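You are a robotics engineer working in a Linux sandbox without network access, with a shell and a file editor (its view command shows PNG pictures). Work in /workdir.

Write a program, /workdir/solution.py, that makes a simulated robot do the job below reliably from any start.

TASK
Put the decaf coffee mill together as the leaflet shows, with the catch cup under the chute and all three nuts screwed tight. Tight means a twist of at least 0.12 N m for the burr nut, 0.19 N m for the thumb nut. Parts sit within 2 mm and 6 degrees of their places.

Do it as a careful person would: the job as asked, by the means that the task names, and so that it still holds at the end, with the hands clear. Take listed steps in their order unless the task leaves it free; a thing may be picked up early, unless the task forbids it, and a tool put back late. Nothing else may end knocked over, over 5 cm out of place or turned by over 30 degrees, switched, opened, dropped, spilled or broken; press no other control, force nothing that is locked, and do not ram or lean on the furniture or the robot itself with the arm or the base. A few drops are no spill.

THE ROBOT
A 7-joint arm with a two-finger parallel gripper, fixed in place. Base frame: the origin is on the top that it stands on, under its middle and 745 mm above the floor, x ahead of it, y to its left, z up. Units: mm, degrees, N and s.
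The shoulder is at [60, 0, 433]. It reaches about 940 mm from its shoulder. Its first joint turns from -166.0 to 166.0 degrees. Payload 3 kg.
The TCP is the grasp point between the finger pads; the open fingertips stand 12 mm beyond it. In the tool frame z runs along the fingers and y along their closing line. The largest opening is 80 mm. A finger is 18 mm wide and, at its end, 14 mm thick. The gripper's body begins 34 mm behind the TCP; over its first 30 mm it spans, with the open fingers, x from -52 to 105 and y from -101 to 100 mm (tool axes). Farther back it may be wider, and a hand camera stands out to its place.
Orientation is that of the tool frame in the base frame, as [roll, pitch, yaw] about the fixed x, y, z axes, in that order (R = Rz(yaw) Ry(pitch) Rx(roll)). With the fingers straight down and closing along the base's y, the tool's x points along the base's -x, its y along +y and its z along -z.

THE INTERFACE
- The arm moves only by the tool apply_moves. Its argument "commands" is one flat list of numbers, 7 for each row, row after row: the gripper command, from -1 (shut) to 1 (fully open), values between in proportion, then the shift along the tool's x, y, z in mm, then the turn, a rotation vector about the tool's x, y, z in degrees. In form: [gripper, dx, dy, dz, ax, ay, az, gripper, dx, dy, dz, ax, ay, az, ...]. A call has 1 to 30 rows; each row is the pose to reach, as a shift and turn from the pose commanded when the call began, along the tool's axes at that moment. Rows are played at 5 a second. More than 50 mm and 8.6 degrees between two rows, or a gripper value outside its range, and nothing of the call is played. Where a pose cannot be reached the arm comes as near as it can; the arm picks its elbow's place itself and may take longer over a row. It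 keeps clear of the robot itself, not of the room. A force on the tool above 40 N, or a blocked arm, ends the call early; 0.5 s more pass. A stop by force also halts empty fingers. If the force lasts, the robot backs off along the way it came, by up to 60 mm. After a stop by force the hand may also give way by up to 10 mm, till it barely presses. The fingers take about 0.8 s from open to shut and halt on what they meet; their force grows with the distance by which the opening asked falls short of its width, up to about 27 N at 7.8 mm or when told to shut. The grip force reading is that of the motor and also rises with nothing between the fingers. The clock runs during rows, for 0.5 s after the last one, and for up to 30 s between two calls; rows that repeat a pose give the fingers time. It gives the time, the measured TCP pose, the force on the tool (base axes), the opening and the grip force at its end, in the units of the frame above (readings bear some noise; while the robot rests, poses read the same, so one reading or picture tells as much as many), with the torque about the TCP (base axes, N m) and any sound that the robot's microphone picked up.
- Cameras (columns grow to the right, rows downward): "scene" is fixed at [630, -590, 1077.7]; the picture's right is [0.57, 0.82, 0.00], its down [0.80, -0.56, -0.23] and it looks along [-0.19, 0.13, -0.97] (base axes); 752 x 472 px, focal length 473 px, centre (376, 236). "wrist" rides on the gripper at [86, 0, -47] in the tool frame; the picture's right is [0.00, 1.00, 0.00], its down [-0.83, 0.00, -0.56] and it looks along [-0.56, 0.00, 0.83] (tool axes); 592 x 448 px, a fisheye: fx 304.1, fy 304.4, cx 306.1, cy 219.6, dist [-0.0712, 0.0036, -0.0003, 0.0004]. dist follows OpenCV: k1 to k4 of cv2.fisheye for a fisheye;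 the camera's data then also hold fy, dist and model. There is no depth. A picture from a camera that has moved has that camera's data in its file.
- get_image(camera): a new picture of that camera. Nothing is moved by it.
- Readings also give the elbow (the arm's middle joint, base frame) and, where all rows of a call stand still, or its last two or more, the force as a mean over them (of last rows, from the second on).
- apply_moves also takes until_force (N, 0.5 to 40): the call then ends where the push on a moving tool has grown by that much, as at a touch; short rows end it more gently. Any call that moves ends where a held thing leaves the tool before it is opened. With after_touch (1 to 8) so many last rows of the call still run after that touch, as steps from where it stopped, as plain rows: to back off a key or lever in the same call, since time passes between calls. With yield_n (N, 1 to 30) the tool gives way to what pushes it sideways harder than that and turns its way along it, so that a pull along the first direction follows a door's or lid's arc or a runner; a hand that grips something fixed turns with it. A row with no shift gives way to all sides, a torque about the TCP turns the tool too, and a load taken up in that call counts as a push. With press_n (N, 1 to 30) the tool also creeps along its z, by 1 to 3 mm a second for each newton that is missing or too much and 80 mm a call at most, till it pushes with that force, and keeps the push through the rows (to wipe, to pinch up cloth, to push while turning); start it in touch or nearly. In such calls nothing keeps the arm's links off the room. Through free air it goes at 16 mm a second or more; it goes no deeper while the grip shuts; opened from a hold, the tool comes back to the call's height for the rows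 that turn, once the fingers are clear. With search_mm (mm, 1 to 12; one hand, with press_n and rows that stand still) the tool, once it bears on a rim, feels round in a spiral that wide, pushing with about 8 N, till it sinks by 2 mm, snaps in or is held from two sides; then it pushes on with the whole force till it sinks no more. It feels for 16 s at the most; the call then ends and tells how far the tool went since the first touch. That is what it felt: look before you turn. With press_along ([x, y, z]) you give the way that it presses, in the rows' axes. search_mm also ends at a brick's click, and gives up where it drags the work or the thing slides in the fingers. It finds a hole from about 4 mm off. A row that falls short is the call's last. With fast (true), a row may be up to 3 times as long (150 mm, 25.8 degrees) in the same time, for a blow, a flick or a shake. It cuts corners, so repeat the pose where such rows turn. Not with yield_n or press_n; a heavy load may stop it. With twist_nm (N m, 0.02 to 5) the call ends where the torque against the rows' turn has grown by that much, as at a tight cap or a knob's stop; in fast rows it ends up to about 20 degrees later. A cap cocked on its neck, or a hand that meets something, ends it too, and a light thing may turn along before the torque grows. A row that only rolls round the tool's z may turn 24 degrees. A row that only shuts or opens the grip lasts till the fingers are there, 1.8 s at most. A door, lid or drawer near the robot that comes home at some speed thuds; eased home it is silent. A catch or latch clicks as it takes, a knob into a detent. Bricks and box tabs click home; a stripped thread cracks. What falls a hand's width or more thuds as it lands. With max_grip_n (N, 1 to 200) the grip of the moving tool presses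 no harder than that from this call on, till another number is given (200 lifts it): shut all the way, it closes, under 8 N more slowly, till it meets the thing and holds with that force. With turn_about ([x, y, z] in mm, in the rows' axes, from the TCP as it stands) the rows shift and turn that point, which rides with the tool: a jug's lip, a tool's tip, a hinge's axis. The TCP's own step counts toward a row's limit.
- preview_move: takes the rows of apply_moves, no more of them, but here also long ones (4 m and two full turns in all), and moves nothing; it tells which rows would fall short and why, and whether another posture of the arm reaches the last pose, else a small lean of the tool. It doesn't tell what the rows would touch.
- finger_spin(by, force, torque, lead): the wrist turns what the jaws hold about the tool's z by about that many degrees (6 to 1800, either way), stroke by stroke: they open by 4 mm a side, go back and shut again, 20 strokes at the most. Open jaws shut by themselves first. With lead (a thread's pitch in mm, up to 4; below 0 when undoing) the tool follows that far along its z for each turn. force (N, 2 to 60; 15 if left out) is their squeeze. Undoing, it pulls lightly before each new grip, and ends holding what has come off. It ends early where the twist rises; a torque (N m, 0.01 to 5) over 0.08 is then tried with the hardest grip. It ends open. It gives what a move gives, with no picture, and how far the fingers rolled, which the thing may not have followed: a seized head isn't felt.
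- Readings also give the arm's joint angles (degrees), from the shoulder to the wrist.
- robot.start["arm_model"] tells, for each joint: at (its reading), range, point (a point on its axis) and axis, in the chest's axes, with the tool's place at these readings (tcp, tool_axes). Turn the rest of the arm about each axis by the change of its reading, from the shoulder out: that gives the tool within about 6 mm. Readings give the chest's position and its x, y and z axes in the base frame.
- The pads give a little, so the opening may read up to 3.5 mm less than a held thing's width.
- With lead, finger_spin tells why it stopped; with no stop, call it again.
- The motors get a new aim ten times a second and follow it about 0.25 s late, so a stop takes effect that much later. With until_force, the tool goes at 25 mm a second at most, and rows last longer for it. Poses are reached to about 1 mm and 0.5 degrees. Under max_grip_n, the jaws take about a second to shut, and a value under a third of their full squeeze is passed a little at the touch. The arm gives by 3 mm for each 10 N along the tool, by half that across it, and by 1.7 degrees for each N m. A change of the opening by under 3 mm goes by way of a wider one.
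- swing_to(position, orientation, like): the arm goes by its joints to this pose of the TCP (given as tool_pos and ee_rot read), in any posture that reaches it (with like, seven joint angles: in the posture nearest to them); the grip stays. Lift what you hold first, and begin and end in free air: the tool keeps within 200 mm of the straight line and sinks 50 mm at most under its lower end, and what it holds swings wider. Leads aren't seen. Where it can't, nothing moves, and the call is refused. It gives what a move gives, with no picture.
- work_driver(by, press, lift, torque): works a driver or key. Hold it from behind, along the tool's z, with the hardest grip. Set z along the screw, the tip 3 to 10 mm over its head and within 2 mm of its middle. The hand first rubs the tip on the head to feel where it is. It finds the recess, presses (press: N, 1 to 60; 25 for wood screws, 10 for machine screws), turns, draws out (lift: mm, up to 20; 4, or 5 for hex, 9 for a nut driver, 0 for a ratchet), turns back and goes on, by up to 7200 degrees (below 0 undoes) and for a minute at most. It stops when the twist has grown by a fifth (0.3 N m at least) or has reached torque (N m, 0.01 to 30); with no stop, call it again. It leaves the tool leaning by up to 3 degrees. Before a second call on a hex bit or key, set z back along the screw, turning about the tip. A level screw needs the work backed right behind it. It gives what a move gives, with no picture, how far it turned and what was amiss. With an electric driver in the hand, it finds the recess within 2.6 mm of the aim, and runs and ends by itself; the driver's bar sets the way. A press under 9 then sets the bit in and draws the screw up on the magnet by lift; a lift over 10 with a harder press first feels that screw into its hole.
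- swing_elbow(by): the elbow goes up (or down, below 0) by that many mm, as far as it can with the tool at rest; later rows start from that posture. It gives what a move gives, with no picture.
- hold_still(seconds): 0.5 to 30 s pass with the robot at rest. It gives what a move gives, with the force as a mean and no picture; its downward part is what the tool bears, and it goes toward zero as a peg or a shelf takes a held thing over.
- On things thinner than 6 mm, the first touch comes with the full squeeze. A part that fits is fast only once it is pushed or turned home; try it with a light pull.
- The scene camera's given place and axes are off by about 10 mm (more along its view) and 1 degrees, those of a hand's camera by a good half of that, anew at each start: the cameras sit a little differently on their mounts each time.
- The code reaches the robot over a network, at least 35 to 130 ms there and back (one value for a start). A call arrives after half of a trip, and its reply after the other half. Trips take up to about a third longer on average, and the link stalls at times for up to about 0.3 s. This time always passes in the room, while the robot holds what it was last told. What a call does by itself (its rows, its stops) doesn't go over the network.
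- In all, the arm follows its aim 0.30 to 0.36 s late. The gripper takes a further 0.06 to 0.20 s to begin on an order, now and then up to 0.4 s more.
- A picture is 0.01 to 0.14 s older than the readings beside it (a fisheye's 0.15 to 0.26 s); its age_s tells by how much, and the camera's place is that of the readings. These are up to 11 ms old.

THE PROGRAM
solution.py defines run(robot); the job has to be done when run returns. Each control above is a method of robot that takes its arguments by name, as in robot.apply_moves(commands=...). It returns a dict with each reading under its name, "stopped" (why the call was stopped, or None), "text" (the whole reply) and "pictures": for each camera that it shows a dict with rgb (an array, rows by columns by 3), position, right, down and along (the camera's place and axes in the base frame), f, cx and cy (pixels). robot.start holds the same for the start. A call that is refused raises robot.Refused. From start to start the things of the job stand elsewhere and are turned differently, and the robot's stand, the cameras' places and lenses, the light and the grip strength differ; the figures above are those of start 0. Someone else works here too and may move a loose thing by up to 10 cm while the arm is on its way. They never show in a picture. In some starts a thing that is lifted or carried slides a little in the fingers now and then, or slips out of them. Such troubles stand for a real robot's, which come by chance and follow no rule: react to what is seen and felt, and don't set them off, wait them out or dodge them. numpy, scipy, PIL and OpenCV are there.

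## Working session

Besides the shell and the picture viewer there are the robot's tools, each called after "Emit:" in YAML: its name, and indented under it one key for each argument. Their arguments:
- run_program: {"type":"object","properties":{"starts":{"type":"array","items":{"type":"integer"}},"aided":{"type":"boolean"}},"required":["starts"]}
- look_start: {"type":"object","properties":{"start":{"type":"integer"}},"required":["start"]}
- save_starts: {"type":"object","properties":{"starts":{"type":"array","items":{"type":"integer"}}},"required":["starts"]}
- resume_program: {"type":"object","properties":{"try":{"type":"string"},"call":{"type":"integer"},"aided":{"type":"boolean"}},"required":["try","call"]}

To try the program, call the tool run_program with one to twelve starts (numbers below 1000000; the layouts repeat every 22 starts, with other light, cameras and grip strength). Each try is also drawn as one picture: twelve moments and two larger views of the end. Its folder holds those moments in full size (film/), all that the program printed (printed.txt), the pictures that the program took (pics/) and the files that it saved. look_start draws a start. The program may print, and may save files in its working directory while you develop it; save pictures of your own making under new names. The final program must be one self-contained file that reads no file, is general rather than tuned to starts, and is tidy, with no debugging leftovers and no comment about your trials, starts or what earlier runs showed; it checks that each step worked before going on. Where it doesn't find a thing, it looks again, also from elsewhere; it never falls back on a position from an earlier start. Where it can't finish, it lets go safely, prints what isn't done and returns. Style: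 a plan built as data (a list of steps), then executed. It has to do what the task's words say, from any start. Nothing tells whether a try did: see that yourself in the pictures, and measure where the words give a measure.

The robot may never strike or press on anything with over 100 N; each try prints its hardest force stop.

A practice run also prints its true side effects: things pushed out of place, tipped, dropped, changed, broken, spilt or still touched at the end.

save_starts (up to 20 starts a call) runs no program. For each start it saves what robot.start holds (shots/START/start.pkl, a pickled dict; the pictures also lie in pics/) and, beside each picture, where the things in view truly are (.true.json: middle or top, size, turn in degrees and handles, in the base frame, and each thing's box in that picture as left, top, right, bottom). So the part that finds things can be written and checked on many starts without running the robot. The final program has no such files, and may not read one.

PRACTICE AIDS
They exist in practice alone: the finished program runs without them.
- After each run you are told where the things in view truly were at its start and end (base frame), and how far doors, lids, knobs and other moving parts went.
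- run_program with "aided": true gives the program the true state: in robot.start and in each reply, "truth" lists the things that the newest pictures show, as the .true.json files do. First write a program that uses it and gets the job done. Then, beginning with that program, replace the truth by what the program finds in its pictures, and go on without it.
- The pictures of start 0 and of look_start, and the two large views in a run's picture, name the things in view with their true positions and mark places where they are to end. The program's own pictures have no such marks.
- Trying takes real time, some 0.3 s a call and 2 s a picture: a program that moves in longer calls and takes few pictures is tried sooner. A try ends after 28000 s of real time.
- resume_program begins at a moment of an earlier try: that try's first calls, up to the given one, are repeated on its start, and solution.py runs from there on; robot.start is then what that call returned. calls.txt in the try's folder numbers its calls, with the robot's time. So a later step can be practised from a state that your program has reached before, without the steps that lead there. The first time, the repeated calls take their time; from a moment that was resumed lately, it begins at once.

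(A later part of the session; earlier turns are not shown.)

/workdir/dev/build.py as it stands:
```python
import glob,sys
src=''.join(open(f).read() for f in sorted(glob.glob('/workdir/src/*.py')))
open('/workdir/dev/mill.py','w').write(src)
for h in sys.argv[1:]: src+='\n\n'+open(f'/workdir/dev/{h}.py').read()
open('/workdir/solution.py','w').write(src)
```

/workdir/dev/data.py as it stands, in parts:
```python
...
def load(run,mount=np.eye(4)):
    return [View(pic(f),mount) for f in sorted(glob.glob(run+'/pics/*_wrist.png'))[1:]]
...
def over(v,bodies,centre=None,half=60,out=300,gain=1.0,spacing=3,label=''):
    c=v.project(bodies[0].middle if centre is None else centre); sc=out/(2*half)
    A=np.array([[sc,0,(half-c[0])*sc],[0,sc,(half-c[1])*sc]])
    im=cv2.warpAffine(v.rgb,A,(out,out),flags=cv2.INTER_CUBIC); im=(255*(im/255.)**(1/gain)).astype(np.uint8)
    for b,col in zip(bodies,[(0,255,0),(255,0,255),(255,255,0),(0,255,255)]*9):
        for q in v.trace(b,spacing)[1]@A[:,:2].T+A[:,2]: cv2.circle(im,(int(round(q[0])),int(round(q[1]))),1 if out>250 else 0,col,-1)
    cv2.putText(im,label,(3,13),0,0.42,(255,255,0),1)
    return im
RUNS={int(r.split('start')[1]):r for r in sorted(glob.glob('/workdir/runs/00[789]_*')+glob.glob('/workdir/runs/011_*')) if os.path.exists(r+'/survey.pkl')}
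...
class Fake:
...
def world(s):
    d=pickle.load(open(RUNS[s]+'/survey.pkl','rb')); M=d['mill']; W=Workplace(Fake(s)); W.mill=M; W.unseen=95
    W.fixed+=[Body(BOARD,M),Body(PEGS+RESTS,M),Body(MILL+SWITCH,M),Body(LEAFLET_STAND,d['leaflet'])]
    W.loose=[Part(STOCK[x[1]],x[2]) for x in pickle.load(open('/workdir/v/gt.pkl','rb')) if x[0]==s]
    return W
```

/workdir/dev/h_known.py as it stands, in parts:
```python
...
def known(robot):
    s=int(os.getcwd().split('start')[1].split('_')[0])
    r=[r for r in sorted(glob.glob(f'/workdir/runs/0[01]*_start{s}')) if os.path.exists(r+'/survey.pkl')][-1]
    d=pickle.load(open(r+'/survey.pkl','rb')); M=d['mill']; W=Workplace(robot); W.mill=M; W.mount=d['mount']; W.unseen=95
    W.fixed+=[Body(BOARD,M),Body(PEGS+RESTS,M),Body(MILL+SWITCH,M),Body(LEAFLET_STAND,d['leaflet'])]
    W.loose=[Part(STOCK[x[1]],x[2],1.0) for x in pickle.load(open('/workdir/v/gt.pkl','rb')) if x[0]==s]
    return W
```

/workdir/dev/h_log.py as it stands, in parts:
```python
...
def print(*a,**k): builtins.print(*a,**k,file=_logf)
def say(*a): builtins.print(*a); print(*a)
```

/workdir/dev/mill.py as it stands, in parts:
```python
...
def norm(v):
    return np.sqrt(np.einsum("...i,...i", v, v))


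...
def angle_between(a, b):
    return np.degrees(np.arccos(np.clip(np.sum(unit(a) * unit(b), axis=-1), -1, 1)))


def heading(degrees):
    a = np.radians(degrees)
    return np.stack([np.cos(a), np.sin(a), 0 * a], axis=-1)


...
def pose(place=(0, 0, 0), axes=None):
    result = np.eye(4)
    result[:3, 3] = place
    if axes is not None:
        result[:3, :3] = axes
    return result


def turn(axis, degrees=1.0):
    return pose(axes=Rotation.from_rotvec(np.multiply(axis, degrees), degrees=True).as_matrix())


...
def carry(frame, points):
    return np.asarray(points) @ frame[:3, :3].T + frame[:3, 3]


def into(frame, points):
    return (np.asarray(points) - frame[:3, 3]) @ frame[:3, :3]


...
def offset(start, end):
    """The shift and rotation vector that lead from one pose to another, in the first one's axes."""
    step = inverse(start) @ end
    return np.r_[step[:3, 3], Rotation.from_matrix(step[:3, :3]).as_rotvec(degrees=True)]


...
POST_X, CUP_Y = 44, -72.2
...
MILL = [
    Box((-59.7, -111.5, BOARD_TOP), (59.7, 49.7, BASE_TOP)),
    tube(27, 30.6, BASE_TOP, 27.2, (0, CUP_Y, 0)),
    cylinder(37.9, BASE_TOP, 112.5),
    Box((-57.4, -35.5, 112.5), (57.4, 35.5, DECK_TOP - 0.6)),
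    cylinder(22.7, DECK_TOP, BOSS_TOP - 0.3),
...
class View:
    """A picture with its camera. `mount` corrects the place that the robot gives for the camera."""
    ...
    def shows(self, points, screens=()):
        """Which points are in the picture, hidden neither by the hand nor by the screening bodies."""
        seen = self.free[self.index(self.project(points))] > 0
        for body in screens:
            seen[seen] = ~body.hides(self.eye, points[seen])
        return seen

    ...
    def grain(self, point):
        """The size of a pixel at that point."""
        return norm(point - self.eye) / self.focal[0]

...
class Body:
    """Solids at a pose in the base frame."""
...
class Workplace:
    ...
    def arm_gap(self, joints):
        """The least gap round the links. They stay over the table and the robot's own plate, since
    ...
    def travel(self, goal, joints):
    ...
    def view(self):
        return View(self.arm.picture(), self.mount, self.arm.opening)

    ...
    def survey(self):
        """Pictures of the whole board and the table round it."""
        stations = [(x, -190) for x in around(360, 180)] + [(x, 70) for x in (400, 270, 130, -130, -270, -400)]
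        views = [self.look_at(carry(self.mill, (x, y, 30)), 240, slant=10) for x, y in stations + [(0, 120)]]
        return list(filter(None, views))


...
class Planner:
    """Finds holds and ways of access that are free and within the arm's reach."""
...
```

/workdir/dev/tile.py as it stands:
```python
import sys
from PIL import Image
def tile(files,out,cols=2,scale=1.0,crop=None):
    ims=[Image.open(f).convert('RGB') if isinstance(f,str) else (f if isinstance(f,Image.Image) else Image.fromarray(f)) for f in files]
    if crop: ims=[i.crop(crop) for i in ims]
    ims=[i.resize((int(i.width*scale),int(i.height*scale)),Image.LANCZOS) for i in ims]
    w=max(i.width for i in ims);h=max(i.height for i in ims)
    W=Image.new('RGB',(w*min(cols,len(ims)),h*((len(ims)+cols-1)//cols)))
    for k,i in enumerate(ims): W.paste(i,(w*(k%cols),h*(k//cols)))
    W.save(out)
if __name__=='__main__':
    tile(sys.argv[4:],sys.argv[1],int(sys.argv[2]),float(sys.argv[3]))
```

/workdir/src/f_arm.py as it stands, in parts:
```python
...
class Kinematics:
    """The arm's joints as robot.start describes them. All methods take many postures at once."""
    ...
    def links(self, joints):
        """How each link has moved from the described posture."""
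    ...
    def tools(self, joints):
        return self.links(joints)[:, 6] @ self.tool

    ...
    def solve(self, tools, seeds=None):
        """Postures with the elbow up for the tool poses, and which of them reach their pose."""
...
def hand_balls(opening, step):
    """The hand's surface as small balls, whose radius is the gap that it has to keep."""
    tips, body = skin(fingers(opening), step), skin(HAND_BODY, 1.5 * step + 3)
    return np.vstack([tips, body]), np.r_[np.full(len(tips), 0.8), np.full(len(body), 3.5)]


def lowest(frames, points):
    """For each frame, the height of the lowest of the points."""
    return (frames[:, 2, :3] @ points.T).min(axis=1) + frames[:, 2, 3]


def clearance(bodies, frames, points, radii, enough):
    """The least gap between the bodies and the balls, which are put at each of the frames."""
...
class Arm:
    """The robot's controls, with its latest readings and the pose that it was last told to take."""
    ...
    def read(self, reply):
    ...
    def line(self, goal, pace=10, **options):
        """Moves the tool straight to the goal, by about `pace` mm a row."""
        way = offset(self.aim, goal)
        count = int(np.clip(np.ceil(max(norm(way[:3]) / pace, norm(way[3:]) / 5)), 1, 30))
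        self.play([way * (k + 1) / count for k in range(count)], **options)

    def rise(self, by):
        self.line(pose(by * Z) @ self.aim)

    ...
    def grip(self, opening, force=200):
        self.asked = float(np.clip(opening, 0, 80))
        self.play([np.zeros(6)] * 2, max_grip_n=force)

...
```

```bash
cd /workdir; cut -c1-230 runs/013_start14/log.txt | grep -v max_grip_n.:.200 | grep -v chest | sed 's/apply p=/a /; s/swing p=/s /' | head -120
```

```text
== set the catch cup into its ring
   [10.0] s [ 403.8 -743.3  112. ] e=[-0.5  0.2 -0.4] tilt=15.2 w=67.9 F=[ 0.7 -0.2  0.2] Tz=-0.02 dq=3 q=[-64  71  -2  57   5  37  -8]  
hover fit [-0.21 -0.07 -0.01 -0.   -0.   -0.  ] 1.1122636182490446 hold -15 [ 0.78  0.   55.4 ]
   [14.1] a [ 403.7 -743.9   67.2] e=[-0.4 -0.3 -0.2] tilt=15.2 w=67.9 F=[ 0.2  1.  -1.2] Tz=-0.02 {'until_force': 6} 
   [15.9] a [ 403.7 -743.9   67.3] e=[-0.4 -0.3 -0.1] tilt=15.2 w=51.9 F=[ 0.3 -1.   0.5] Tz=0.01 {'max_grip_n': 25} 
   [17.6] a [ 404.7 -743.8  112.1] e=[ 0.4 -0.3 -0.3] tilt=15.2 w=51.9 F=[-0.1  0.7 -1.3] Tz=-0.01  
in hand [-0.    0.04 -0.09] [ 5.7   0.52 23.55] 0.0021481060315455412 0.9858404022857601
   [24.2] s [ 308.1 -545.7  340.5] e=[0.1 0.1 0.5] tilt=4.6 w=51.9 F=[ 0.4 -0.5 -0.9] Tz=0.02 dq=0 q=[ -64   14    0  115   -6   50 -110]  
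   [27.4] s [ 268.2 -425.9  108.1] e=[-0.5 -0.2 -0.3] tilt=14.8 w=51.9 F=[ 0.9 -1.1 -1.6] Tz=-0.02 dq=1 q=[ -72   30    9  131  -30   32 -202]  
in hand2 [ 0.   -0.55 -0.2 ] 0.3418340043681409 1.033097465189216 mill shift [ 0.61 -0.05  0.  ]
   [30.2] a [ 269.6 -425.5   87.7] e=[ 0.3 -0.3  0.5] tilt=14.9 w=51.9 F=[-0.2  0.4 -0.7] Tz=0.0  
   [31.9] a [ 268.3 -425.4   82.3] e=[-1.  -0.2  6.1] tilt=15.5 w=51.9 F=[-2.6  0.4  2.2] Tz=0.0 {'until_force': 5} stopped in row 5: TOUCH
catch cup z 27.1 of 24 F [-2.6  0.4  2.2]
   [49.2] a [ 267.2 -425.4   80.1] e=[-1.1  0.  -2.2] tilt=15.2 w=50.6 F=[ 2.  -0.3  6.7] Tz=-0.02 {'press_n': 8, 'press_along': [0.26723837607825685, -0.0016818515642284607, 0.9636289855158842], 'search_mm': 4} the tool wen
   [52.4] a [ 265.  -424.4  105.5] e=[-2.2  1.  -3.6] tilt=15.3 w=61.0 F=[-0.5 -0.5 -0.8] Tz=0.0  
   seen [ -0.49 -71.58  26.2 ] 0.1 0.7
== slide the sweeper wheel onto the shaft
   [59.9] s [ 335.  -486.9  140.8] e=[ 0.2 -0.1 -0. ] tilt=8.0 w=33.7 F=[ 0.5 -0.1  0. ] Tz=0.03 dq=1 q=[ -62   33    2  119  -11   35 -193]  
   [61.4] s [ 409.4 -537.2   78.7] e=[0.5 0.  0.2] tilt=0.3 w=33.7 F=[ 0.5  0.6 -1.4] Tz=-0.01 dq=1 q=[ -57   49    0  102   -1   30 -176]  
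hover fit [-0.53 -0.05  0.    0.   -0.    0.  ] 1.0099782235683468 hold 0 [ 0.   0.  21.5]
   [65.5] a [ 408.3 -537.    33.1] e=[-0.1  0.3 -0.4] tilt=0.2 w=33.7 F=[ 0.7 -0.5  0.3] Tz=0.0 {'until_force': 6} 
   [67.2] a [ 408.2 -537.1   33.1] e=[-0.2  0.2 -0.4] tilt=0.2 w=17.1 F=[ 0.7  0.4 -0.6] Tz=-0.01 {'max_grip_n': 25} 
   [69.0] a [ 408.6 -537.5   78.6] e=[-0.3 -0.3  0.1] tilt=0.2 w=17.1 F=[ 0.  -0.1  0. ] Tz=0.0  
in hand [-0.    0.11 -0.22] [ 0.29  0.02 13.03] 0.09958372639409074 0.9908864954432477
   [74.6] s [ 299.3 -504.7  269.9] e=[ 0.  -0.3 -0.1] tilt=0.1 w=17.1 F=[ 0.5 -0.2 -0.4] Tz=0.01 dq=1 q=[-63  15  -1 125   0  40 -65]  
   [78.2] s [ 195.5 -425.6  222.7] e=[-0.2 -0.2  0.2] tilt=0.2 w=17.0 F=[ 0.1  0.1 -0.4] Tz=0.0 dq=5 q=[-67   6  -5 148   1  26  47]  
in hand2 [-0.    0.83 -0.16] 0.22268231275092243 0.9739774887524129 mill shift [-0.16  0.01  0.  ]
   [81.0] a [ 195.4 -425.7  201.3] e=[-0.  -0.1  0.4] tilt=0.2 w=17.0 F=[-0.4  0.  -1.5] Tz=-0.04  
   [84.0] a [ 195.5 -425.2  181.8] e=[ 0.1  0.4 37.9] tilt=0.2 w=17.0 F=[-0.5  0.1 -0.2] Tz=-0.02 {'until_force': 5} stopped in row 12: TOUCH
sweeper wheel z 160.9 of 126 F [-0.5  0.1 -0.2]
   [94.3] a [ 195.3 -425.5  146.2] e=[ -0.2  -0.3 -35.6] tilt=0.4 w=16.8 F=[-0.9  0.7  1.1] Tz=0.03 {'press_n': 8, 'press_along': [0.001745328365898309, -0.0034906460986588498, 0.9999923845803576], 'search_mm': 4} the tool w
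  search z 125.3 ['stopped in row 5: it sank and bears again, or is held from two sides; the commanded pose is now the measured one']
   [98.1] a [ 195.5 -424.9  221.4] e=[0.2 0.6 0.2] tilt=0.3 w=26.7 F=[ 0.  -0.1  0.3] Tz=0.0  
   seen [  0.08   0.51 125.91] 0.1 1.0
== slide the cone burr onto the shaft
   [106.8] s [ 224.1 -616.9  219.8] e=[-0.3 -0.2 -0.2] tilt=1.6 w=45.7 F=[-0.1  0.   0.4] Tz=-0.04 dq=2 q=[-73  31  -2 107  -1  42   9]  
   [108.9] s [ 217.2 -732.5   70.4] e=[-0.4 -0.1 -0.1] tilt=0.1 w=45.7 F=[-0.2 -0.1 -0.6] Tz=-0.01 dq=1 q=[-78  68   0  65   1  47 -33]  
hover fit [-0.14  0.02 -0.    0.   -0.   -0.  ] 0.9177587461721908 hold 0 [ 0.   0.  13.5]
   [113.0] a [ 217.7 -732.7   25.9] e=[ 0.2 -0.3  0.4] tilt=0.1 w=45.7 F=[0.3 0.9 0.3] Tz=-0.02 {'until_force': 6} 
   [114.8] a [ 217.6 -732.6   25.7] e=[ 0.1 -0.2  0.2] tilt=0.1 w=28.0 F=[-0.8  0.6  0.5] Tz=0.03 {'max_grip_n': 25} 
   [116.6] a [ 217.4 -732.2   70.1] e=[-0.2  0.2 -0.4] tilt=0.1 w=28.0 F=[ 0.   0.  -1.3] Tz=-0.01  
in hand [-0.    0.12 -0.5 ] [0.21 0.19 3.2 ] 0.0005778010528347255 0.8610915278542526
   [121.9] s [ 208.  -559.4  270.1] e=[0.  0.1 0.1] tilt=0.1 w=28.0 F=[ 1.  -0.9 -0.3] Tz=0.01 dq=1 q=[-74  18  -1 121   0  42 -98]  
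   [124.3] s [ 195.5 -425.3  214.7] e=[-0.2  0.1  0.2] tilt=0.1 w=28.0 F=[-0.1  0.6 -0.4] Tz=-0.02 dq=4 q=[ -76    7    4  148   -1   25 -161]  
in hand2 [ 0.   -0.77  1.04] 0.0009040237395580319 0.7313445892747791 mill shift [-0.19 -0.14  0.  ]
   [127.2] a [ 195.9 -425.2  193.9] e=[0.2 0.1 0.7] tilt=0.1 w=28.0 F=[ 0.1 -0.5 -0.3] Tz=-0.01  
   [129.1] a [ 195.5 -425.1  184.4] e=[-0.2  0.2 32.2] tilt=0.0 w=28.0 F=[-0.1 -0.5  0.6] Tz=-0.01 {'until_force': 5} stopped in row 7: TOUCH
cone burr z 171.2 of 142 F [-0.1 -0.5  0.6]
   [137.3] a [ 194.5 -423.8  155.6] e=[ -1.    1.3 -28.8] tilt=0.5 w=28.0 F=[ 0.4 -0.7 -0.6] Tz=0.01 {'press_n': 8, 'press_along': [-0.0, -1.2246467991473535e-16, 1.0], 'search_mm': 4} the tool went since the first touch: [-
  search z 142.4 ['stopped in row 5: it sank and bears again, or is held from two sides; the commanded pose is now the measured one']
   [140.6] a [ 194.7 -424.1  214.2] e=[ 0.2 -0.3 -0.4] tilt=0.4 w=38.2 F=[0.  0.6 0.1] Tz=-0.01  
   seen [  0.02   0.51 142.33] 0.1 0.78
== screw the burr nut onto the shaft
   [147.9] s [ 326.7 -446.6  270.1] e=[ 0.  -0.3  0.1] tilt=0.5 w=38.2 F=[-0.6 -1.1 -0.6] Tz=0.02 dq=1 q=[ -58    9   -1  133    0   37 -103]  
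   [150.3] s [ 428.7 -379.5   58.9] e=[-0.  -0.5  0.4] tilt=0.2 w=38.2 F=[-1.1  0.5 -0.7] Tz=-0.03 dq=0 q=[-46  41   0 125   0  14 -46]  
hover fit [ 0.11 -0.2  -0.   -0.    0.    0.  ] 1.172301912568306 hold 0 [ 0.   0.  13.5]
   [154.3] a [ 429.8 -378.9   13.5] e=[1.  0.3 0. ] tilt=0.3 w=38.2 F=[-0.2  0.  -1.2] Tz=0.0 {'until_force': 6} 
   [156.1] a [ 429.7 -379.    13.7] e=[0.9 0.2 0.2] tilt=0.2 w=20.6 F=[ 0.6 -0.4  0.5] Tz=0.03 {'max_grip_n': 25} 
   [157.9] a [ 429.1 -378.8   58.2] e=[ 0.4  0.2 -0.3] tilt=0.2 w=20.6 F=[ 0.4 -0.4 -1. ] Tz=0.02  
in hand [-0.    0.18 -0.49] [ 0.85 -0.06  5.26] 0.00034507878958259675 0.939031862745098
   [161.6] s [ 315.6 -426.2  195.8] e=[-0.2  0.3  0.1] tilt=0.1 w=20.6 F=[-0.7  0.1 -0.5] Tz=-0.02 dq=0 q=[-59  16   0 138   0  26 -96]  
   [163.7] s [ 195.3 -425.6  214.6] e=[-0.4 -0.2  0.1] tilt=0.1 w=20.6 F=[ 0.   0.6 -0.7] Tz=0.02 dq=2 q=[ -74    7    1  148    0   24 -147]  
in hand2 [-0.   -0.54 -0.49] 0.3163046247567608 0.13065087145969498 mill shift [-0.15 -0.2   0.  ]
   [166.6] a [ 194.9 -424.7  193.5] e=[-0.9  0.   0.3] tilt=0.2 w=20.6 F=[ 0.1 -0.4 -0.1] Tz=0.04  
   [168.3] a [ 195.3 -424.1  186.6] e=[-0.5  0.6 14.2] tilt=0.1 w=20.6 F=[0.  0.6 0.5] Tz=0.01 {'until_force': 5} stopped in row 6: TOUCH
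burr nut z 173.4 of 162.2 F [0.  0.6 0.5]
   [174.7] a [ 195.3 -424.2  186.3] e=[ 0.  -0.1 -0.3] tilt=0.3 w=20.6 F=[-0.9  0.8  0.3] Tz=0.02 {'press_n': 8, 'press_along': [-0.001745328365898309, 0.0017453257076118804, 0.9999969538288952], 'search_mm': 4} the tool wen
  search z 173.1 ['stopped in row 5: it sank and bears again, or is held from two sides; the commanded pose is now the measured one']
   [240.7] finge p=[ 195.6 -425.4  181.5] e=[ 195.6 -425.4  181.5] tilt=0.7 w=33.1 F=[-0.3 -1.1  1. ] Tz=0.06 {'by': 1440, 'lead': 1.25, 'torque': 0.16799999999999998} fingers rolled: 1190.0 | strokes: 7
   [304.0] finge p=[ 196.2 -425.7  179. ] e=[ 196.2 -425.7  179. ] tilt=0.8 w=33.1 F=[0.2 1.1 0.3] Tz=0.03 {'by': 1440, 'lead': 1.25, 'torque': 0.16799999999999998} fingers rolled: 900.0 | strokes: 6
   [339.8] finge p=[ 195.  -425.1  178.6] e=[ 195.  -425.1  178.6] tilt=0.4 w=33.1 F=[0.1 0.  1.1] Tz=0.01 {'by': 1440, 'lead': 1.25, 'torque': 0.16799999999999998} fingers rolled: 181.0 | strokes: 4 | stopped: the twist at the wr
['fingers rolled: 181.0', 'strokes: 4', 'stopped: the twist at the wrist rose to the torque asked for'] 165.39372574838902 the twist at the wrist rose to the torque asked for
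   [341.3] a [ 194.6 -424.8  216.8] e=[-0.4  0.3 -0.6] tilt=0.4 w=33.1 F=[-0.4  0.  -0.1] Tz=0.01  
   seen [ -0.17   0.   162.34] 0.1 1.11
== set the burr chamber on, its chute over the cup
   [353.6] s [ 318.2 -689.1   88.5] e=[-0.5 -0.1  0. ] tilt=0.3 w=73.9 F=[ 0.3 -0.3  0.1] Tz=-0.01 dq=2 q=[-68  62  -2  73   2  45  83]  
hover fit [ 0.68  0.06 -0.    0.    0.   -0.  ] 0.9552797008036923 hold 0 [-0.  -0.  31.5]
   [357.7] a [ 318.7 -689.6   43.4] e=[ 0.2  0.1 -0.1] tilt=0.3 w=73.9 F=[0.2 0.2 0.8] Tz=0.02 {'until_force': 6} 
   [359.5] a [ 318.8 -689.7   43.4] e=[ 0.3 -0.  -0.1] tilt=0.3 w=57.6 F=[0.1 0.  1. ] Tz=0.01 {'max_grip_n': 25} 
   [361.2] a [ 317.8 -688.9   88.4] e=[-0.9  0.1 -0.1] tilt=0.3 w=57.6 F=[-0.7 -0.2 -0.2] Tz=0.0  
in hand [-0.01  1.   -0.23] [-0.18  0.82 15.22] 0.003738073949250608 1.096073690634484
   [366.2] s [ 261.  -591.1  235.8] e=[-0.2 -0.1  0.3] tilt=0.5 w=57.6 F=[ 0.3  0.5 -0.8] Tz=-0.01 dq=1 q=[-72  28   1 111   0  42 -16]  
   [369.6] s [ 195.9 -425.7  233.8] e=[ 0.2 -0.3  0.3] tilt=0.1 w=57.6 F=[-0.6 -0.5 -0.1] Tz=0.0 dq=2 q=[ -74    4    2  148   -1   28 -116]  
in hand2 [-0.   -1.12 -0.8 ] 0.40398489251944913 0.9417515028392218 mill shift [-0.17  0.08  0.  ]
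   [372.4] a [ 196.1 -425.7  212.3] e=[0.1 0.4 0.1] tilt=0.1 w=57.6 F=[ 0.4  0.6 -0.2] Tz=-0.01  
   [379.0] a [ 195.6 -425.9  155.1] e=[-0.4  0.2  6.9] tilt=0.1 w=57.6 F=[0.  0.  0.4] Tz=0.04 {'until_force': 5} stopped in row 30: TOUCH
burr chamber z 123.9 of 120 F [0.  0.  0.4]
   [385.4] a [ 193.4 -425.3  151.3] e=[-2.2  0.6 -3.8] tilt=0.0 w=57.6 F=[1.5 0.6 0.6] Tz=0.03 {'press_n': 8, 'press_along': [-0.001745328365898309, -0.0017453257076118802, 0.9999969538288953], 'search_mm': 4} the tool went 
  search z 120.1 ['stopped in row 5: it sank and bears again, or is held from two sides; the commanded pose is now the measured one']
   [389.5] a [ 193.2 -425.9  233. ] e=[-0.2 -0.6 -0.3] tilt=0.0 w=67.3 F=[-0.2  0.4 -0.1] Tz=0.02  
   seen [  0.28   0.89 119.54] 0.1 0.96
== set the ring burr into the chamber
   [399.7] s [ 193.2 -550.7  226.1] e=[0.1 0.  0.1] tilt=0.4 w=70.3 F=[ 0.6 -0.9  0.6] Tz=-0.01 dq=1 q=[-75  21  -1 124   0  35 -84]  
   [401.6] s [ 175.3 -660.3   78.1] e=[-0.3  0.2 -0.4] tilt=0.2 w=70.3 F=[ 0.3  0.5 -0.2] Tz=0.0 dq=1 q=[-80  53  -1  94   1  34 -50]  
hover fit [ 0.21  0.11 -0.    0.    0.   -0.  ] 1.040873575099167 hold 0 [ 0.   0.  21.5]
   [405.6] a [ 175.5 -660.5   33.7] e=[-0.3 -0.1  0.2] tilt=0.2 w=70.3 F=[-0.1  0.2  0.1] Tz=-0.01 {'until_force': 6} 
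   [407.4] a [ 175.6 -660.5   33.6] e=[-0.2 -0.1  0.1] tilt=0.2 w=52.9 F=[-0.6 -0.1 -0.2] Tz=-0.01 {'max_grip_n': 25} 
   [409.2] a [ 175.3 -660.5   78.7] e=[-0.3 -0.   0.2] tilt=0.1 w=52.9 F=[ 0.4 -0.6 -1.7] Tz=-0.02  
in hand [-0.    0.18 -0.27] [-0.13  0.38 10.38] 0.0030351928111308356 1.1083950433616085
   [413.5] s [ 184.5 -505.   219.6] e=[ 0.6 -0.1  0.1] tilt=0.2 w=52.9 F=[-0.2 -0.9 -1.8] Tz=0.0 dq=0 q=[ -76   16    0  134    0   31 -106]  
   [415.8] s [ 195.7 -425.9  223.7] e=[-0.  -0.5  0.2] tilt=0.2 w=52.9 F=[ 0.1 -0.3 -2.4] Tz=-0.02 dq=3 q=[ -75    6    3  148    0   26 -162]  
in hand2 [ 0.   -0.6   0.95] 0.3598147526251319 0.8761800538740353 mill shift [-0.25 -0.25  0.  ]
   [418.8] a [ 195.8 -425.7  202.4] e=[-0.1  0.   0.1] tilt=0.4 w=52.9 F=[-0.3 -1.  -2. ] Tz=0.0  
   [423.7] a [ 195.6 -425.3  165.8] e=[-0.3  0.4  3.5] tilt=0.3 w=52.9 F=[ 0.  -0.3 -2.2] Tz=0.01 {'until_force': 5} stopped in row 21: TOUCH
ring burr z 144.5 of 144 F [ 0.  -0.3 -2.2]
   [427.0] a [ 196.2 -425.3  223.8] e=[ 0.6 -0.   0. ] tilt=0.3 w=62.9 F=[-0.5  0.5 -0.4] Tz=0.02  
   seen [ -0.33  -0.29 142.65] 0.1 0.84
== slide a spring onto the left post
   [438.4] s [ 310.1 -373.5  207.4] e=[-0.1  0.6 -0.4] tilt=0.3 w=30.9 F=[-0.4 -0.3  0.4] Tz=0.03 dq=2 q=[-54   9  -2 147   0  24 -86]  
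   [441.2] s [ 370.7 -262.1   96.6] e=[-0.  -0.1  0.1] tilt=0.1 w=30.9 F=[-0.1  0.4  0.2] Tz=0.0 dq=0 q=[-40  26   0 151   0   4 -10]  
hover fit [ 0.07 -0.2  -0.   -0.    0.    0.02] 1.3626393953807938 hold 0 [ 0.   0.  39.5]
   [445.2] a [ 370.7 -262.    51. ] e=[ 0.  -0.2 -0.5] tilt=0.1 w=30.9 F=[ 0.4 -0.3 -0.6] Tz=0.02 {'until_force': 6} 
   [446.8] a [ 370.6 -262.    50.9] e=[-0.1 -0.2 -0.6] tilt=0.1 w=14.7 F=[ 0.2 -0.7 -0.4] Tz=0.04 {'max_grip_n': 25} 
   [448.6] a [ 370.5 -261.7   96.2] e=[-0.2  0.3 -0.3] tilt=0.1 w=14.7 F=[ 0.5 -0.2  0.8] Tz=0.03  
in hand [ 0.   -0.1   0.18] [ 0.03  0.1  16.08] 0.00041853722304188387 1.2883051118345237
   [452.9] s [ 314.9 -393.4  269.6] e=[-0.3  0.  -0.4] tilt=0.3 w=14.7 F=[ 0.3  0.5 -0.3] Tz=-0.01 dq=0 q=[-57   2   0 143   0  35 -86]  
   [455.6] s [ 195.6 -469.2  251.4] e=[-0.1  0.2 -0.1] tilt=0.1 w=14.7 F=[-0.1  0.6 -0.5] Tz=0.01 dq=6 q=[ -68    7   -6  140    1   33 -165]  
in hand2 [-0.   -0.15  0.14] 0.20021572985563602 1.256175197351668 mill shift [-0.17 -0.31  0.  ]
   [458.5] a [ 194.5 -469.4  229.8] e=[-1.1  0.3 -0.3] tilt=0.1 w=14.7 F=[-0.3 -0.4 -0.1] Tz=0.0  
   [465.4] a [ 195.3 -469.3  158.8] e=[-0.3  0.4  2.7] tilt=0.1 w=14.7 F=[ 0.5 -0.5  0.4] Tz=0.01 {'until_force': 5} stopped in row 30: TOUCH
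```

```bash
cd /workdir && grep -o "the tool went.*" runs/013_start14/log.txt | cut -c1-250; ls runs/013_start14/pics/*wrist.png | tr '\n' ' ' | sed 's#runs/013_start14/pics/##g'; cd dev; python3 -c "
from data import *
W=world(14)
d=pickle.load(open(RUNS[14]+'/survey.pkl','rb'))
vs=load('../runs/013_start14',d['mount'])
for v in vs[:16]: print(v.tool[:3,3])
c=carry(W.mill,(0,CUP_Y,30))
ims=[over(vs[2],[],c,half=90,out=420,gain=1.5),over(vs[3],[],c,half=90,out=420,gain=1.5),over(vs[6],[],c,half=70,out=420,gain=1.5)]
ims2=[over(vs[k],[],vs[k].tool[:3,3],half=70,out=420,gain=1.3) for k in (13,14)]
sv=load(RUNS[14],d['mount']); best=sorted([v for v in sv if v.shows(c[None],[W.fixed[3]])[0]],key=lambda v:v.grain(c))[0]
ims2.append(over(best,[],c,half=60,out=420,gain=1.3))
Image.fromarray(np.vstack([np.hstack(ims),np.hstack(ims2)])).save('../v/a.png')
"
```

```text
the tool went since the first touch: [-1.1, -0.3, -2.3]
the tool went since the first touch: [0.3, 0.1, -0.9] | stopped in row 5: it sank and bears again, or is held from two sides; the commanded pose is now the measured one
the tool went since the first touch: [-0.9, 0.7, -0.2] | stopped in row 5: it sank and bears again, or is held from two sides; the commanded pose is now the measured one
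the tool went since the first touch: [0.0, 0.0, -0.2] | stopped in row 5: it sank and bears again, or is held from two sides; the commanded pose is now the measured one
the tool went since the first touch: [-2.5, 0.8, -3.5] | stopped in row 5: it sank and bears again, or is held from two sides; the commanded pose is now the measured one
000_wrist.png 005_wrist.png 011_wrist.png 016_wrist.png 025_wrist.png 031_wrist.png 037_wrist.png 042_wrist.png 051_wrist.png 058_wrist.png 064_wrist.png 069_wrist.png 077_wrist.png 083_wrist.png 089_wrist.png 094_wrist.png 107_wrist.png 111_wrist.png 117_wrist.png 121_wrist.png 129_wrist.png 135_wrist.png 140_wrist.png 144_wrist.png 151_wrist.png 156_wrist.png 162_wrist.png 166_wrist.png 173_wrist.png [ 404.6  -743.99  111.84]
[ 405.45 -744.17  111.45]
[ 268.8  -426.22  107.85]
[ 265.38 -425.03  105.76]
[ 409.49 -537.62   78.44]
[ 408.74 -537.82   78.49]
[ 195.94 -426.14  222.2 ]
[ 196.15 -425.74  221.16]
[ 218.1  -733.07   70.03]
[ 218.1  -732.88   69.93]
[ 196.15 -425.58  214.03]
[ 195.19 -424.31  214.04]
[ 429.56 -379.44   58.62]
[ 430.06 -378.95   58.03]
[ 196.22 -425.77  214.1 ]
[ 195.1  -425.32  216.7 ]
```

View /workdir/v/a.png

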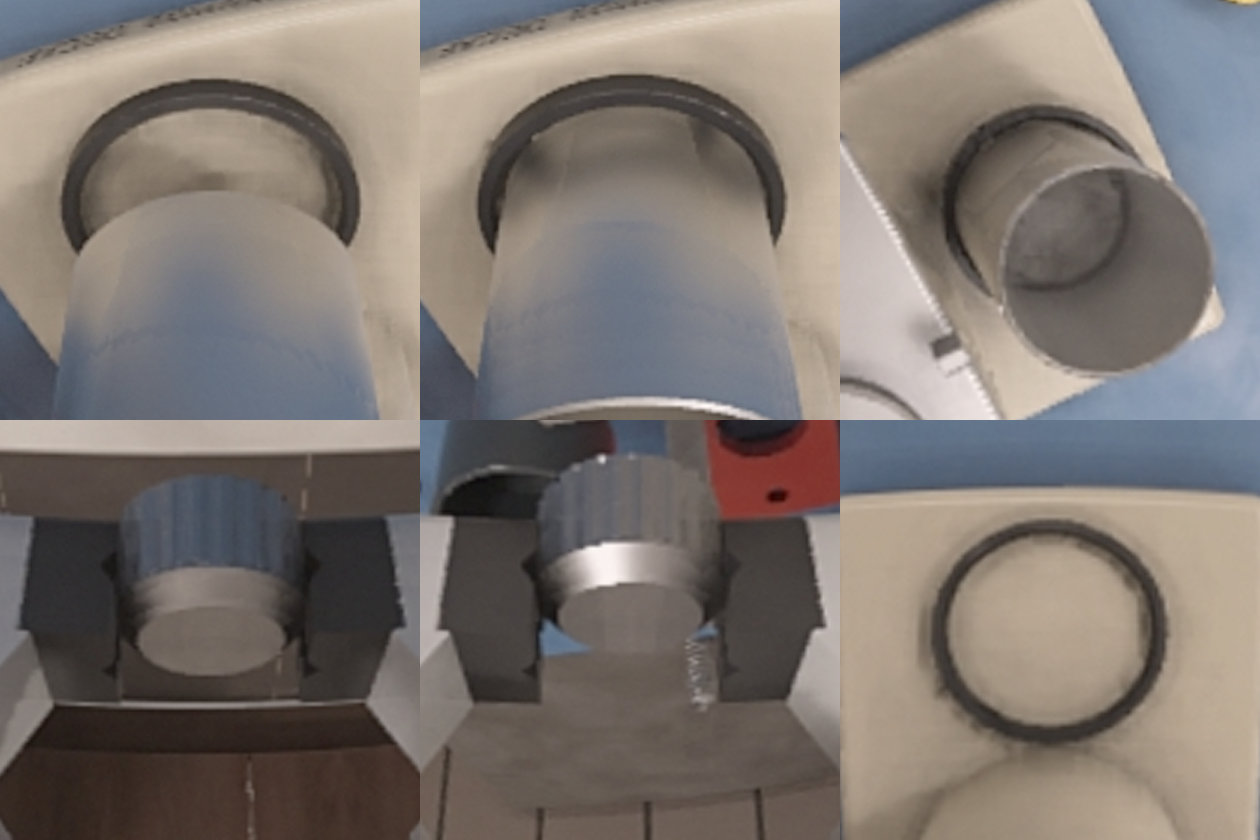

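```bash
cd /workdir/dev; python3 -c "
from data import *
al=[]
for s in (1,9,11,14,16,17,20):
    W=world(s)
    d=pickle.load(open(RUNS[s]+'/survey.pkl','rb'))
    c=carry(W.mill,(0,CUP_Y,27))
    for v in load(RUNS[s],d['mount']):
        if v.shows(c[None]+20*heading(np.arange(0,360,90)),[Body(MILL[2:],W.mill)]).all():
            sl=angle_between(v.eye-c,Z); al.append((np.sin(np.radians(sl))/v.grain(c),sl,v,c,W.mill))
al.sort(key=lambda a:-a[0])
ims=[over(v,[],c,half=45/v.grain(c),out=420,gain=1.6,label=f'{sl:.0f}') for _,sl,v,c,M in al[:3]]
Image.fromarray(np.hstack(ims)).save('../v/a.png')
"
```

```text
(no output)
```

View /workdir/v/a.png

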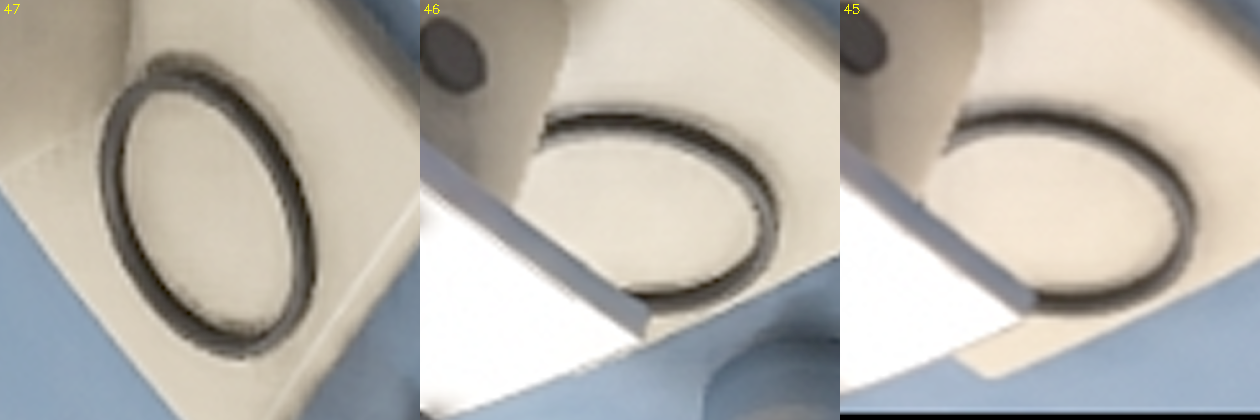

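```bash
cd /workdir && cat > dev/h_x2.py <<'EOF'
def run(robot):
    W=known(robot); P=Planner(W); arm=W.arm
    arm.grip(0)
    for (x,y) in ((0,-76),(45,-95)):
        best=None
        for yaw in (90,-90):
            tool=W.mill@pose((x,y,34))@turn(X,20)@turn(Z,yaw)@turn(X,180)
            q,ok=W.kinematics.solve([tool,pose(40*Z)@tool])
            c=clearance([W.fixed[3]]+W.loose,pose(8*Z)@tool,*hand_balls(0,4),10); g=W.arm_gap(q)
            print(x,y,yaw,ok,c,g)
            if ok.all() and c>0 and g>0: best=(tool,q)
        tool,q=best
        W.travel(pose(40*Z)@tool,q[1]); arm.line(pose(12*Z)@tool); arm.line(tool,0.5,until_force=3)
        say(x,y,'tip z',lowest(arm.tool[None],hand_balls(0,4)[0]),arm.stopped); W.view(); arm.rise(60)
EOF
python3 dev/build.py h_log h_known h_x2
```

```text
(no output)
```

Emit:
run_program:
  starts: [14]
  aided: true

```text
start 14: the program crashed; ended at 2 s after 1 calls; force stops 0; side effects: none; picture: runs/014_start14/film.png
truly, at the start (base frame, mm): catch cup middle [404.0, -744.0, 43.0], turned 161.0 degrees; sweeper wheel middle [408.0, -537.0, 20.0], turned 144.0 degrees; cone burr middle [217.0, -732.0, 22.0], turned -81.0 degrees; burr chamber middle [301.0, -683.0, 28.0], turned -109.0 degrees; ring burr middle [175.0, -660.0, 23.0], turned 115.0 degrees; bridge plate middle [185.0, -260.0, 28.0], turned 90.0 degrees; spring middle [370.0, -262.0, 35.0], turned 63.0 degrees; spring middle [249.0, -54.0, 23.0], turned -56.0 degrees; hopper middle [263.0, -296.0, 52.0], turned 94.0 degrees; hopper lid middle [399.0, -115.0, 28.0], turned 44.0 degrees; burr nut middle [428.0, -379.0, 8.0], turned -144.0 degrees; thumb nut middle [357.0, -379.0, 19.0], turned -133.0 degrees; thumb nut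 middle [90.0, -298.0, 7.0], turned -22.0 degrees; mill base middle [226.0, -425.0, 100.0], turned 90.0 degrees; blue parts board middle [265.0, -425.0, 14.0], turned 90.0 degrees
truly, at the end (base frame, mm): catch cup middle [404.0, -744.0, 43.0], turned 161.0 degrees; sweeper wheel middle [408.0, -537.0, 20.0], turned 144.0 degrees; cone burr middle [217.0, -732.0, 22.0], turned -81.0 degrees; burr chamber middle [301.0, -683.0, 28.0], turned -109.0 degrees; ring burr middle [175.0, -660.0, 23.0], turned 115.0 degrees; bridge plate middle [185.0, -260.0, 28.0], turned 90.0 degrees; spring middle [370.0, -262.0, 35.0], turned 63.0 degrees; spring middle [249.0, -54.0, 23.0], turned -56.0 degrees; hopper middle [263.0, -296.0, 52.0], turned 94.0 degrees; hopper lid middle [399.0, -115.0, 28.0], turned 44.0 degrees; burr nut middle [428.0, -379.0, 8.0], turned -144.0 degrees; thumb nut middle [357.0, -379.0, 19.0], turned -133.0 degrees; thumb nut middle [90.0, -298.0, 7.0], turned -22.0 degrees; mill base middle [226.0, -425.0, 100.0], turned 90.0 degrees; blue parts board middle [265.0, -425.0, 14.0], turned 90.0 degrees
Traceback (most recent call last):
  File "solution.py", line 1506, in run
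    tool,q=best
    ^^^^^^
TypeError: cannot unpack non-iterable NoneType object
```

```bash
cd /workdir && cat runs/014_start14/log.txt; cat > dev/h_x2.py <<'EOF'
def plan(W,x,y):
    o=[]
    for yaw in range(0,360,30):
      for l in (0,10,15,20):
        tool=W.mill@pose((x,y,34))@turn(X,l)@turn(Z,yaw)@turn(X,180)
        q,ok=W.kinematics.solve([tool,pose(40*Z)@tool])
        c=clearance([W.fixed[3]]+W.loose,pose(12*Z)@tool,*hand_balls(0,4),10); g=W.arm_gap(q)
        if ok.all() and c>0 and g>0: o.append((l,yaw,tool,q))
    return min(o,key=lambda a:a[0])
def run(robot):
    W=known(robot); P=Planner(W); arm=W.arm
    arm.grip(0)
    for (x,y) in ((0,-76),(-45,-95)):
        l,yaw,tool,q=plan(W,x,y)
        W.travel(pose(40*Z)@tool,q[1]); arm.line(pose(12*Z)@tool); arm.line(tool,0.5,until_force=3)
        say(x,y,l,'tip z',lowest(arm.tool[None],hand_balls(0,4)[0]),arm.stopped); W.view(); arm.rise(60)
EOF
python3 dev/build.py h_log h_known h_x2; cd dev; python3 -c "
from data import *
exec(open('h_x2.py').read()); W=world(14); print(plan(W,0,-76)[:2],plan(W,-45,-95)[:2])"
```

```text
   [1.8] apply p=[ 174.9 -420.4  375.5] e=[0.1 0.  0.1] tilt=0.0 w=0.0 F=[-0.6 -0.3  0.1] Tz=-0.01 {'max_grip_n': 200} 
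0 -76 90 [ True  True] -7.195176858613479 38
0 -76 -90 [ True False] -5.30484635132315 23.694032990051767Traceback (most recent call last):
  File "<string>", line 3, in <module>
    exec(open('h_x2.py').read()); W=world(14); print(plan(W,0,-76)[:2],plan(W,-45,-95)[:2])
                                                     ~~~~^^^^^^^^^
  File "<string>", line 9, in plan
ValueError: min() iterable argument is empty
```

```bash
cd /workdir/dev; python3 -c "
from data import *
exec(open('h_x2.py').read())
for s in (1,9,11,16,17,20):
    try: W=world(s); print(s,plan(W,0,-76)[:2],plan(W,-45,-95)[:2])
    except ValueError: print(s,'no')
"
```

```text
1 (20, 270) (0, 240)
9 (20, 270) (0, 240)
11 (20, 270) (0, 240)
16 no
17 no
20 no
```

Emit:
run_program:
  starts: [9]
  aided: true

```text
start 9: the program ran to its end; ended at 27 s after 13 calls; force stops 0; side effects: none; picture: runs/015_start9/film.png
truly, at the start (base frame, mm): catch cup middle [589.0, -292.0, 43.0], turned 145.0 degrees; sweeper wheel middle [526.0, 126.0, 20.0], turned 147.0 degrees; cone burr middle [670.0, -18.0, 22.0], turned 121.0 degrees; burr chamber middle [657.0, -222.0, 28.0], turned 52.0 degrees; ring burr middle [813.0, -245.0, 13.0], turned 150.0 degrees; bridge plate middle [315.0, 18.0, 28.0], turned 135.0 degrees; spring middle [586.0, -46.0, 35.0], turned 172.0 degrees; spring middle [342.0, -122.0, 23.0], turned 137.0 degrees; hopper middle [430.0, 150.0, 52.0], turned 63.0 degrees; hopper lid middle [288.0, 231.0, 28.0], turned 47.0 degrees; burr nut middle [753.0, -100.0, 20.0], turned -129.0 degrees; thumb nut middle [484.0, -202.0, 19.0], turned -66.0 degrees; thumb nut middle [487.0, 196.0, 7.0], turned -135.0 degrees; mill base middle [460.0, -70.0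, 100.0], turned 135.0 degrees; blue parts board middle [488.0, -42.0, 14.0], turned 135.0 degrees
truly, at the end (base frame, mm): catch cup middle [589.0, -292.0, 43.0], turned 145.0 degrees; sweeper wheel middle [526.0, 126.0, 20.0], turned 147.0 degrees; cone burr middle [670.0, -18.0, 22.0], turned 121.0 degrees; burr chamber middle [657.0, -222.0, 28.0], turned 52.0 degrees; ring burr middle [813.0, -245.0, 13.0], turned 150.0 degrees; bridge plate middle [315.0, 18.0, 28.0], turned 135.0 degrees; spring middle [586.0, -46.0, 35.0], turned 172.0 degrees; hopper middle [430.0, 150.0, 52.0], turned 63.0 degrees; hopper lid middle [288.0, 231.0, 28.0], turned 47.0 degrees; burr nut middle [753.0, -100.0, 20.0], turned -130.0 degrees; thumb nut middle [484.0, -202.0, 19.0], turned -66.0 degrees; thumb nut middle [487.0, 196.0, 7.0], turned -135.0 degrees; mill base middle [460.0, -70.0, 100.0], turned 135.0 degrees; blue parts board middle [488.0, -42.0, 14.0], turned 135.0 degrees; coffee mill leaflet middle [400.0, -435.0, 133.0], turned 115.0 degrees
0 -76 20 tip z [27.12] stopped in row 13: the force on the tool changed by as much as was asked; the commanded pose now lies on the row's line, as far along as the tool got
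-45 -95 0 tip z [27.47] stopped in row 18: the force on the tool changed by as much as was asked; the commanded pose now lies on the row's line, as far along as the tool got
```

```bash
cd /workdir/dev; python3 -c "
from data import *
o=[]
for s in range(22):
    f=Fake(s); a=Arm(f); v=View(f.start['pictures']['wrist']); o.append(offset(a.tool,v.tool))
o=np.array(o); print(o[:6]); print(o.mean(0),o.std(0)); p=f.start['pictures']['wrist']; print({k:v for k,v in p.items() if k!='rgb'})
"
```

```text
[[-0.3   0.44  0.2   0.05 -0.    0.02]
 [-0.7  -0.28  0.2   0.02  0.   -0.03]
 [-0.36 -0.41  0.4   0.05 -0.07 -0.09]
 [-0.1  -0.33  0.11  0.01 -0.1   0.  ]
 [ 0.22 -0.3   0.15 -0.   -0.1  -0.07]
 [ 0.2  -0.12 -0.08 -0.01 -0.12  0.02]]
[-0.11 -0.04  0.37 -0.   -0.05 -0.02] [0.56 0.4  0.28 0.05 0.06 0.05]
{'position': array([ 295. , -366.7,  418.2]), 'right': array([ 0.,  1., -0.]), 'down': array([0.83, 0.  , 0.56]), 'along': array([ 0.56, -0.  , -0.83]), 'f': 304.1, 'cx': 306.1, 'cy': 219.6, 'fy': 304.4, 'dist': array([-0.07,  0.  , -0.  ,  0.  ]), 'model': 'fisheye', 'age_s': 0.228}
```

```bash
cd /workdir/dev; cat > g4.py <<'EOF'
from data import *
from scipy.optimize import least_squares
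K=Kinematics(Fake(8).start); sh=K.points[1]
def ik(T,j5,q0):
    def f(x):
        q=np.r_[x[:4],j5,x[4:]]; t=K.tools(q)[0]; return np.r_[t[:3,3]-T[:3,3],300*(t[:3,2]-T[:3,2])]
    r=least_squares(lambda x:f(np.r_[x,0]),np.r_[q0[:4],q0[5]]); return np.r_[r.x[:4],j5,r.x[4],0],r.cost
for r in (235,272,310,345):
  for z in (150,200,250,300):
    T=pose((sh[0]+r,0,z))@turn(X,180); q=np.array([0,5,0,160,0,20,0.]); o=''
    res={}
    for j5 in range(158,-1,-8):
        if j5==158: q=np.array([-34,14,42,149,155,-22,0.])
        q,c=ik(T,j5,q); res[j5]=(q,c)
    for j5 in (6,62,94,126,158):
        q,c=res[j5]; el=K.links(q)[0,3]; e=carry(el,K.points[3])
        o+=f' | {q[0]:4.0f}{q[1]:4.0f}{q[2]:5.0f}{q[3]:4.0f}{q[5]:4.0f} ey{e[1]:5.0f}'+('!' if c>1 else '')
    print(r,z,o)
EOF
python3 g4.py; python3 -c "
from data import *
for s in (2,3,5,8,18,19):
    W=world(s); sh=W.kinematics.points[1]; print(s,sh,into(W.mill,sh)[:2],[round(norm((carry(W.mill,p)-sh)[:2])) for p in ((0,0,0),(-44,0,0),(44,0,0),(0,-72,0))])"
```

```text
235 150  | -159 168   19 153-142 ey  -20 |  -86 118   69 162-110 ey -260 |  -56  30   70 167 -28 ey -106 |  -27  16   42 160 -13 ey  -17 |  -10  15   17 154 -12 ey   -4
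235 200  | -138 175   40 154-151 ey  -14 |  -86 135   77 163-129 ey -203 |  -77  65   88 167 -65 ey -260 |  -72  22   87 161 -28 ey  -94 |  -51   9   58 155 -21 ey  -28
235 250  |  -19 174  158 154-160 ey   -8 |  -75 151   90 163-147 ey -125 |  -78  94   95 167 -95 ey -292 |  -88  35  105 161 -43 ey -161 | -103  12  111 156 -31 ey  -52
235 300  |   -3 165  175 153-168 ey   -1 |  -35 163  129 162-165 ey  -28 |  -67 129  105 167-131 ey -207 |  -92  49  113 160 -59 ey -218 | -122  19  131 154 -40 ey  -76
272 150  | -141 174   36 146-141 ey  -19 |  -82 122   74 155-112 ey -244 |  -60  44   71 159 -42 ey -170 |  -32  22   45 153 -19 ey  -42 |  -12  19   18 147 -16 ey  -12
272 200  |  -59 176  119 147-149 ey  -14 |  -80 136   83 156-128 ey -196 |  -74  68   86 159 -68 ey -261 |  -64  26   77 154 -31 ey -102 |  -37  13   43 149 -24 ey  -32
272 250  |  -12 170  166 147-157 ey   -9 |  -68 148   98 156-144 ey -134 |  -75  91   95 159 -93 ey -285 |  -80  35   96 154 -44 ey -157 |  -78  12   85 149 -32 ey  -51
272 300  |   -3 162  175 146-164 ey   -3 |  -40 156  127 155-159 ey  -59 |  -68 116  105 159-119 ey -243 |  -86  45  106 153 -58 ey -203 | -105  16  114 147 -41 ey  -71
310 150  |  -79 176   99 139-139 ey  -18 |  -78 124   79 147-113 ey -230 |  -61  55   72 151 -51 ey -202 |  -35  27   46 146 -24 ey  -64 |  -13  23   19 140 -19 ey  -19
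310 200  |  -23 172  155 140-147 ey  -14 |  -74 135   89 148-127 ey -191 |  -71  72   84 152 -72 ey -258 |  -58  30   70 147 -35 ey -111 |  -30  17   36 141 -27 ey  -35
310 250  |   -9 166  169 140-154 ey   -9 |  -62 144  104 148-140 ey -143 |  -72  89   94 152 -91 ey -276 |  -72  36   88 147 -46 ey -154 |  -56  14   63 141 -34 ey  -52
310 300  |   -4 158  175 139-161 ey   -5 |  -42 150  126 147-152 ey  -86 |  -67 107  104 151-112 ey -254 |  -80  44   99 146 -58 ey -192 |  -83  15   92 140 -42 ey  -68
345 150  |  -32 173  145 132-138 ey  -18 |  -73 125   84 140-113 ey -218 |  -61  62   72 143 -58 ey -216 |  -36  33   47 138 -29 ey  -80 |  -14  27   19 133 -23 ey  -25
345 200  |  -15 168  163 133-145 ey  -14 |  -68 133   94 141-125 ey -188 |  -67  75   84 144 -74 ey -253 |  -53  34   66 139 -39 ey -118 |  -26  21   31 134 -30 ey  -38
345 250  |   -7 162  171 133-151 ey  -10 |  -58 140  108 141-136 ey -149 |  -69  88   93 144 -90 ey -265 |  -66  38   81 139 -49 ey -153 |  -43  17   50 134 -37 ey  -52
345 300  |   -4 154  175 132-158 ey   -7 |  -43 144  125 140-147 ey -104 |  -66 101  103 143-107 ey -253 |  -73  44   93 138 -59 ey -184 |  -64  16   72 133 -44 ey  -65
2 [ 59.9  -0.2 432.8] [232.96 202.8 ] [309, 343, 277, 360]
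3 [ 60.    0.  433.1] [182.92 252.51] [312, 339, 288, 373]
5 [ 60.3   0.1 432.9] [281.91 202.8 ] [347, 384, 313, 394]
8 [ 60.2  -0.1 432.8] [182.34 202.45] [272, 304, 245, 330]
18 [ 59.9  -0.2 432.9] [214.88 245.28] [326, 357, 299, 383]
19 [ 59.9   0.  433.1] [231.91 254.01] [344, 375, 316, 400]
```

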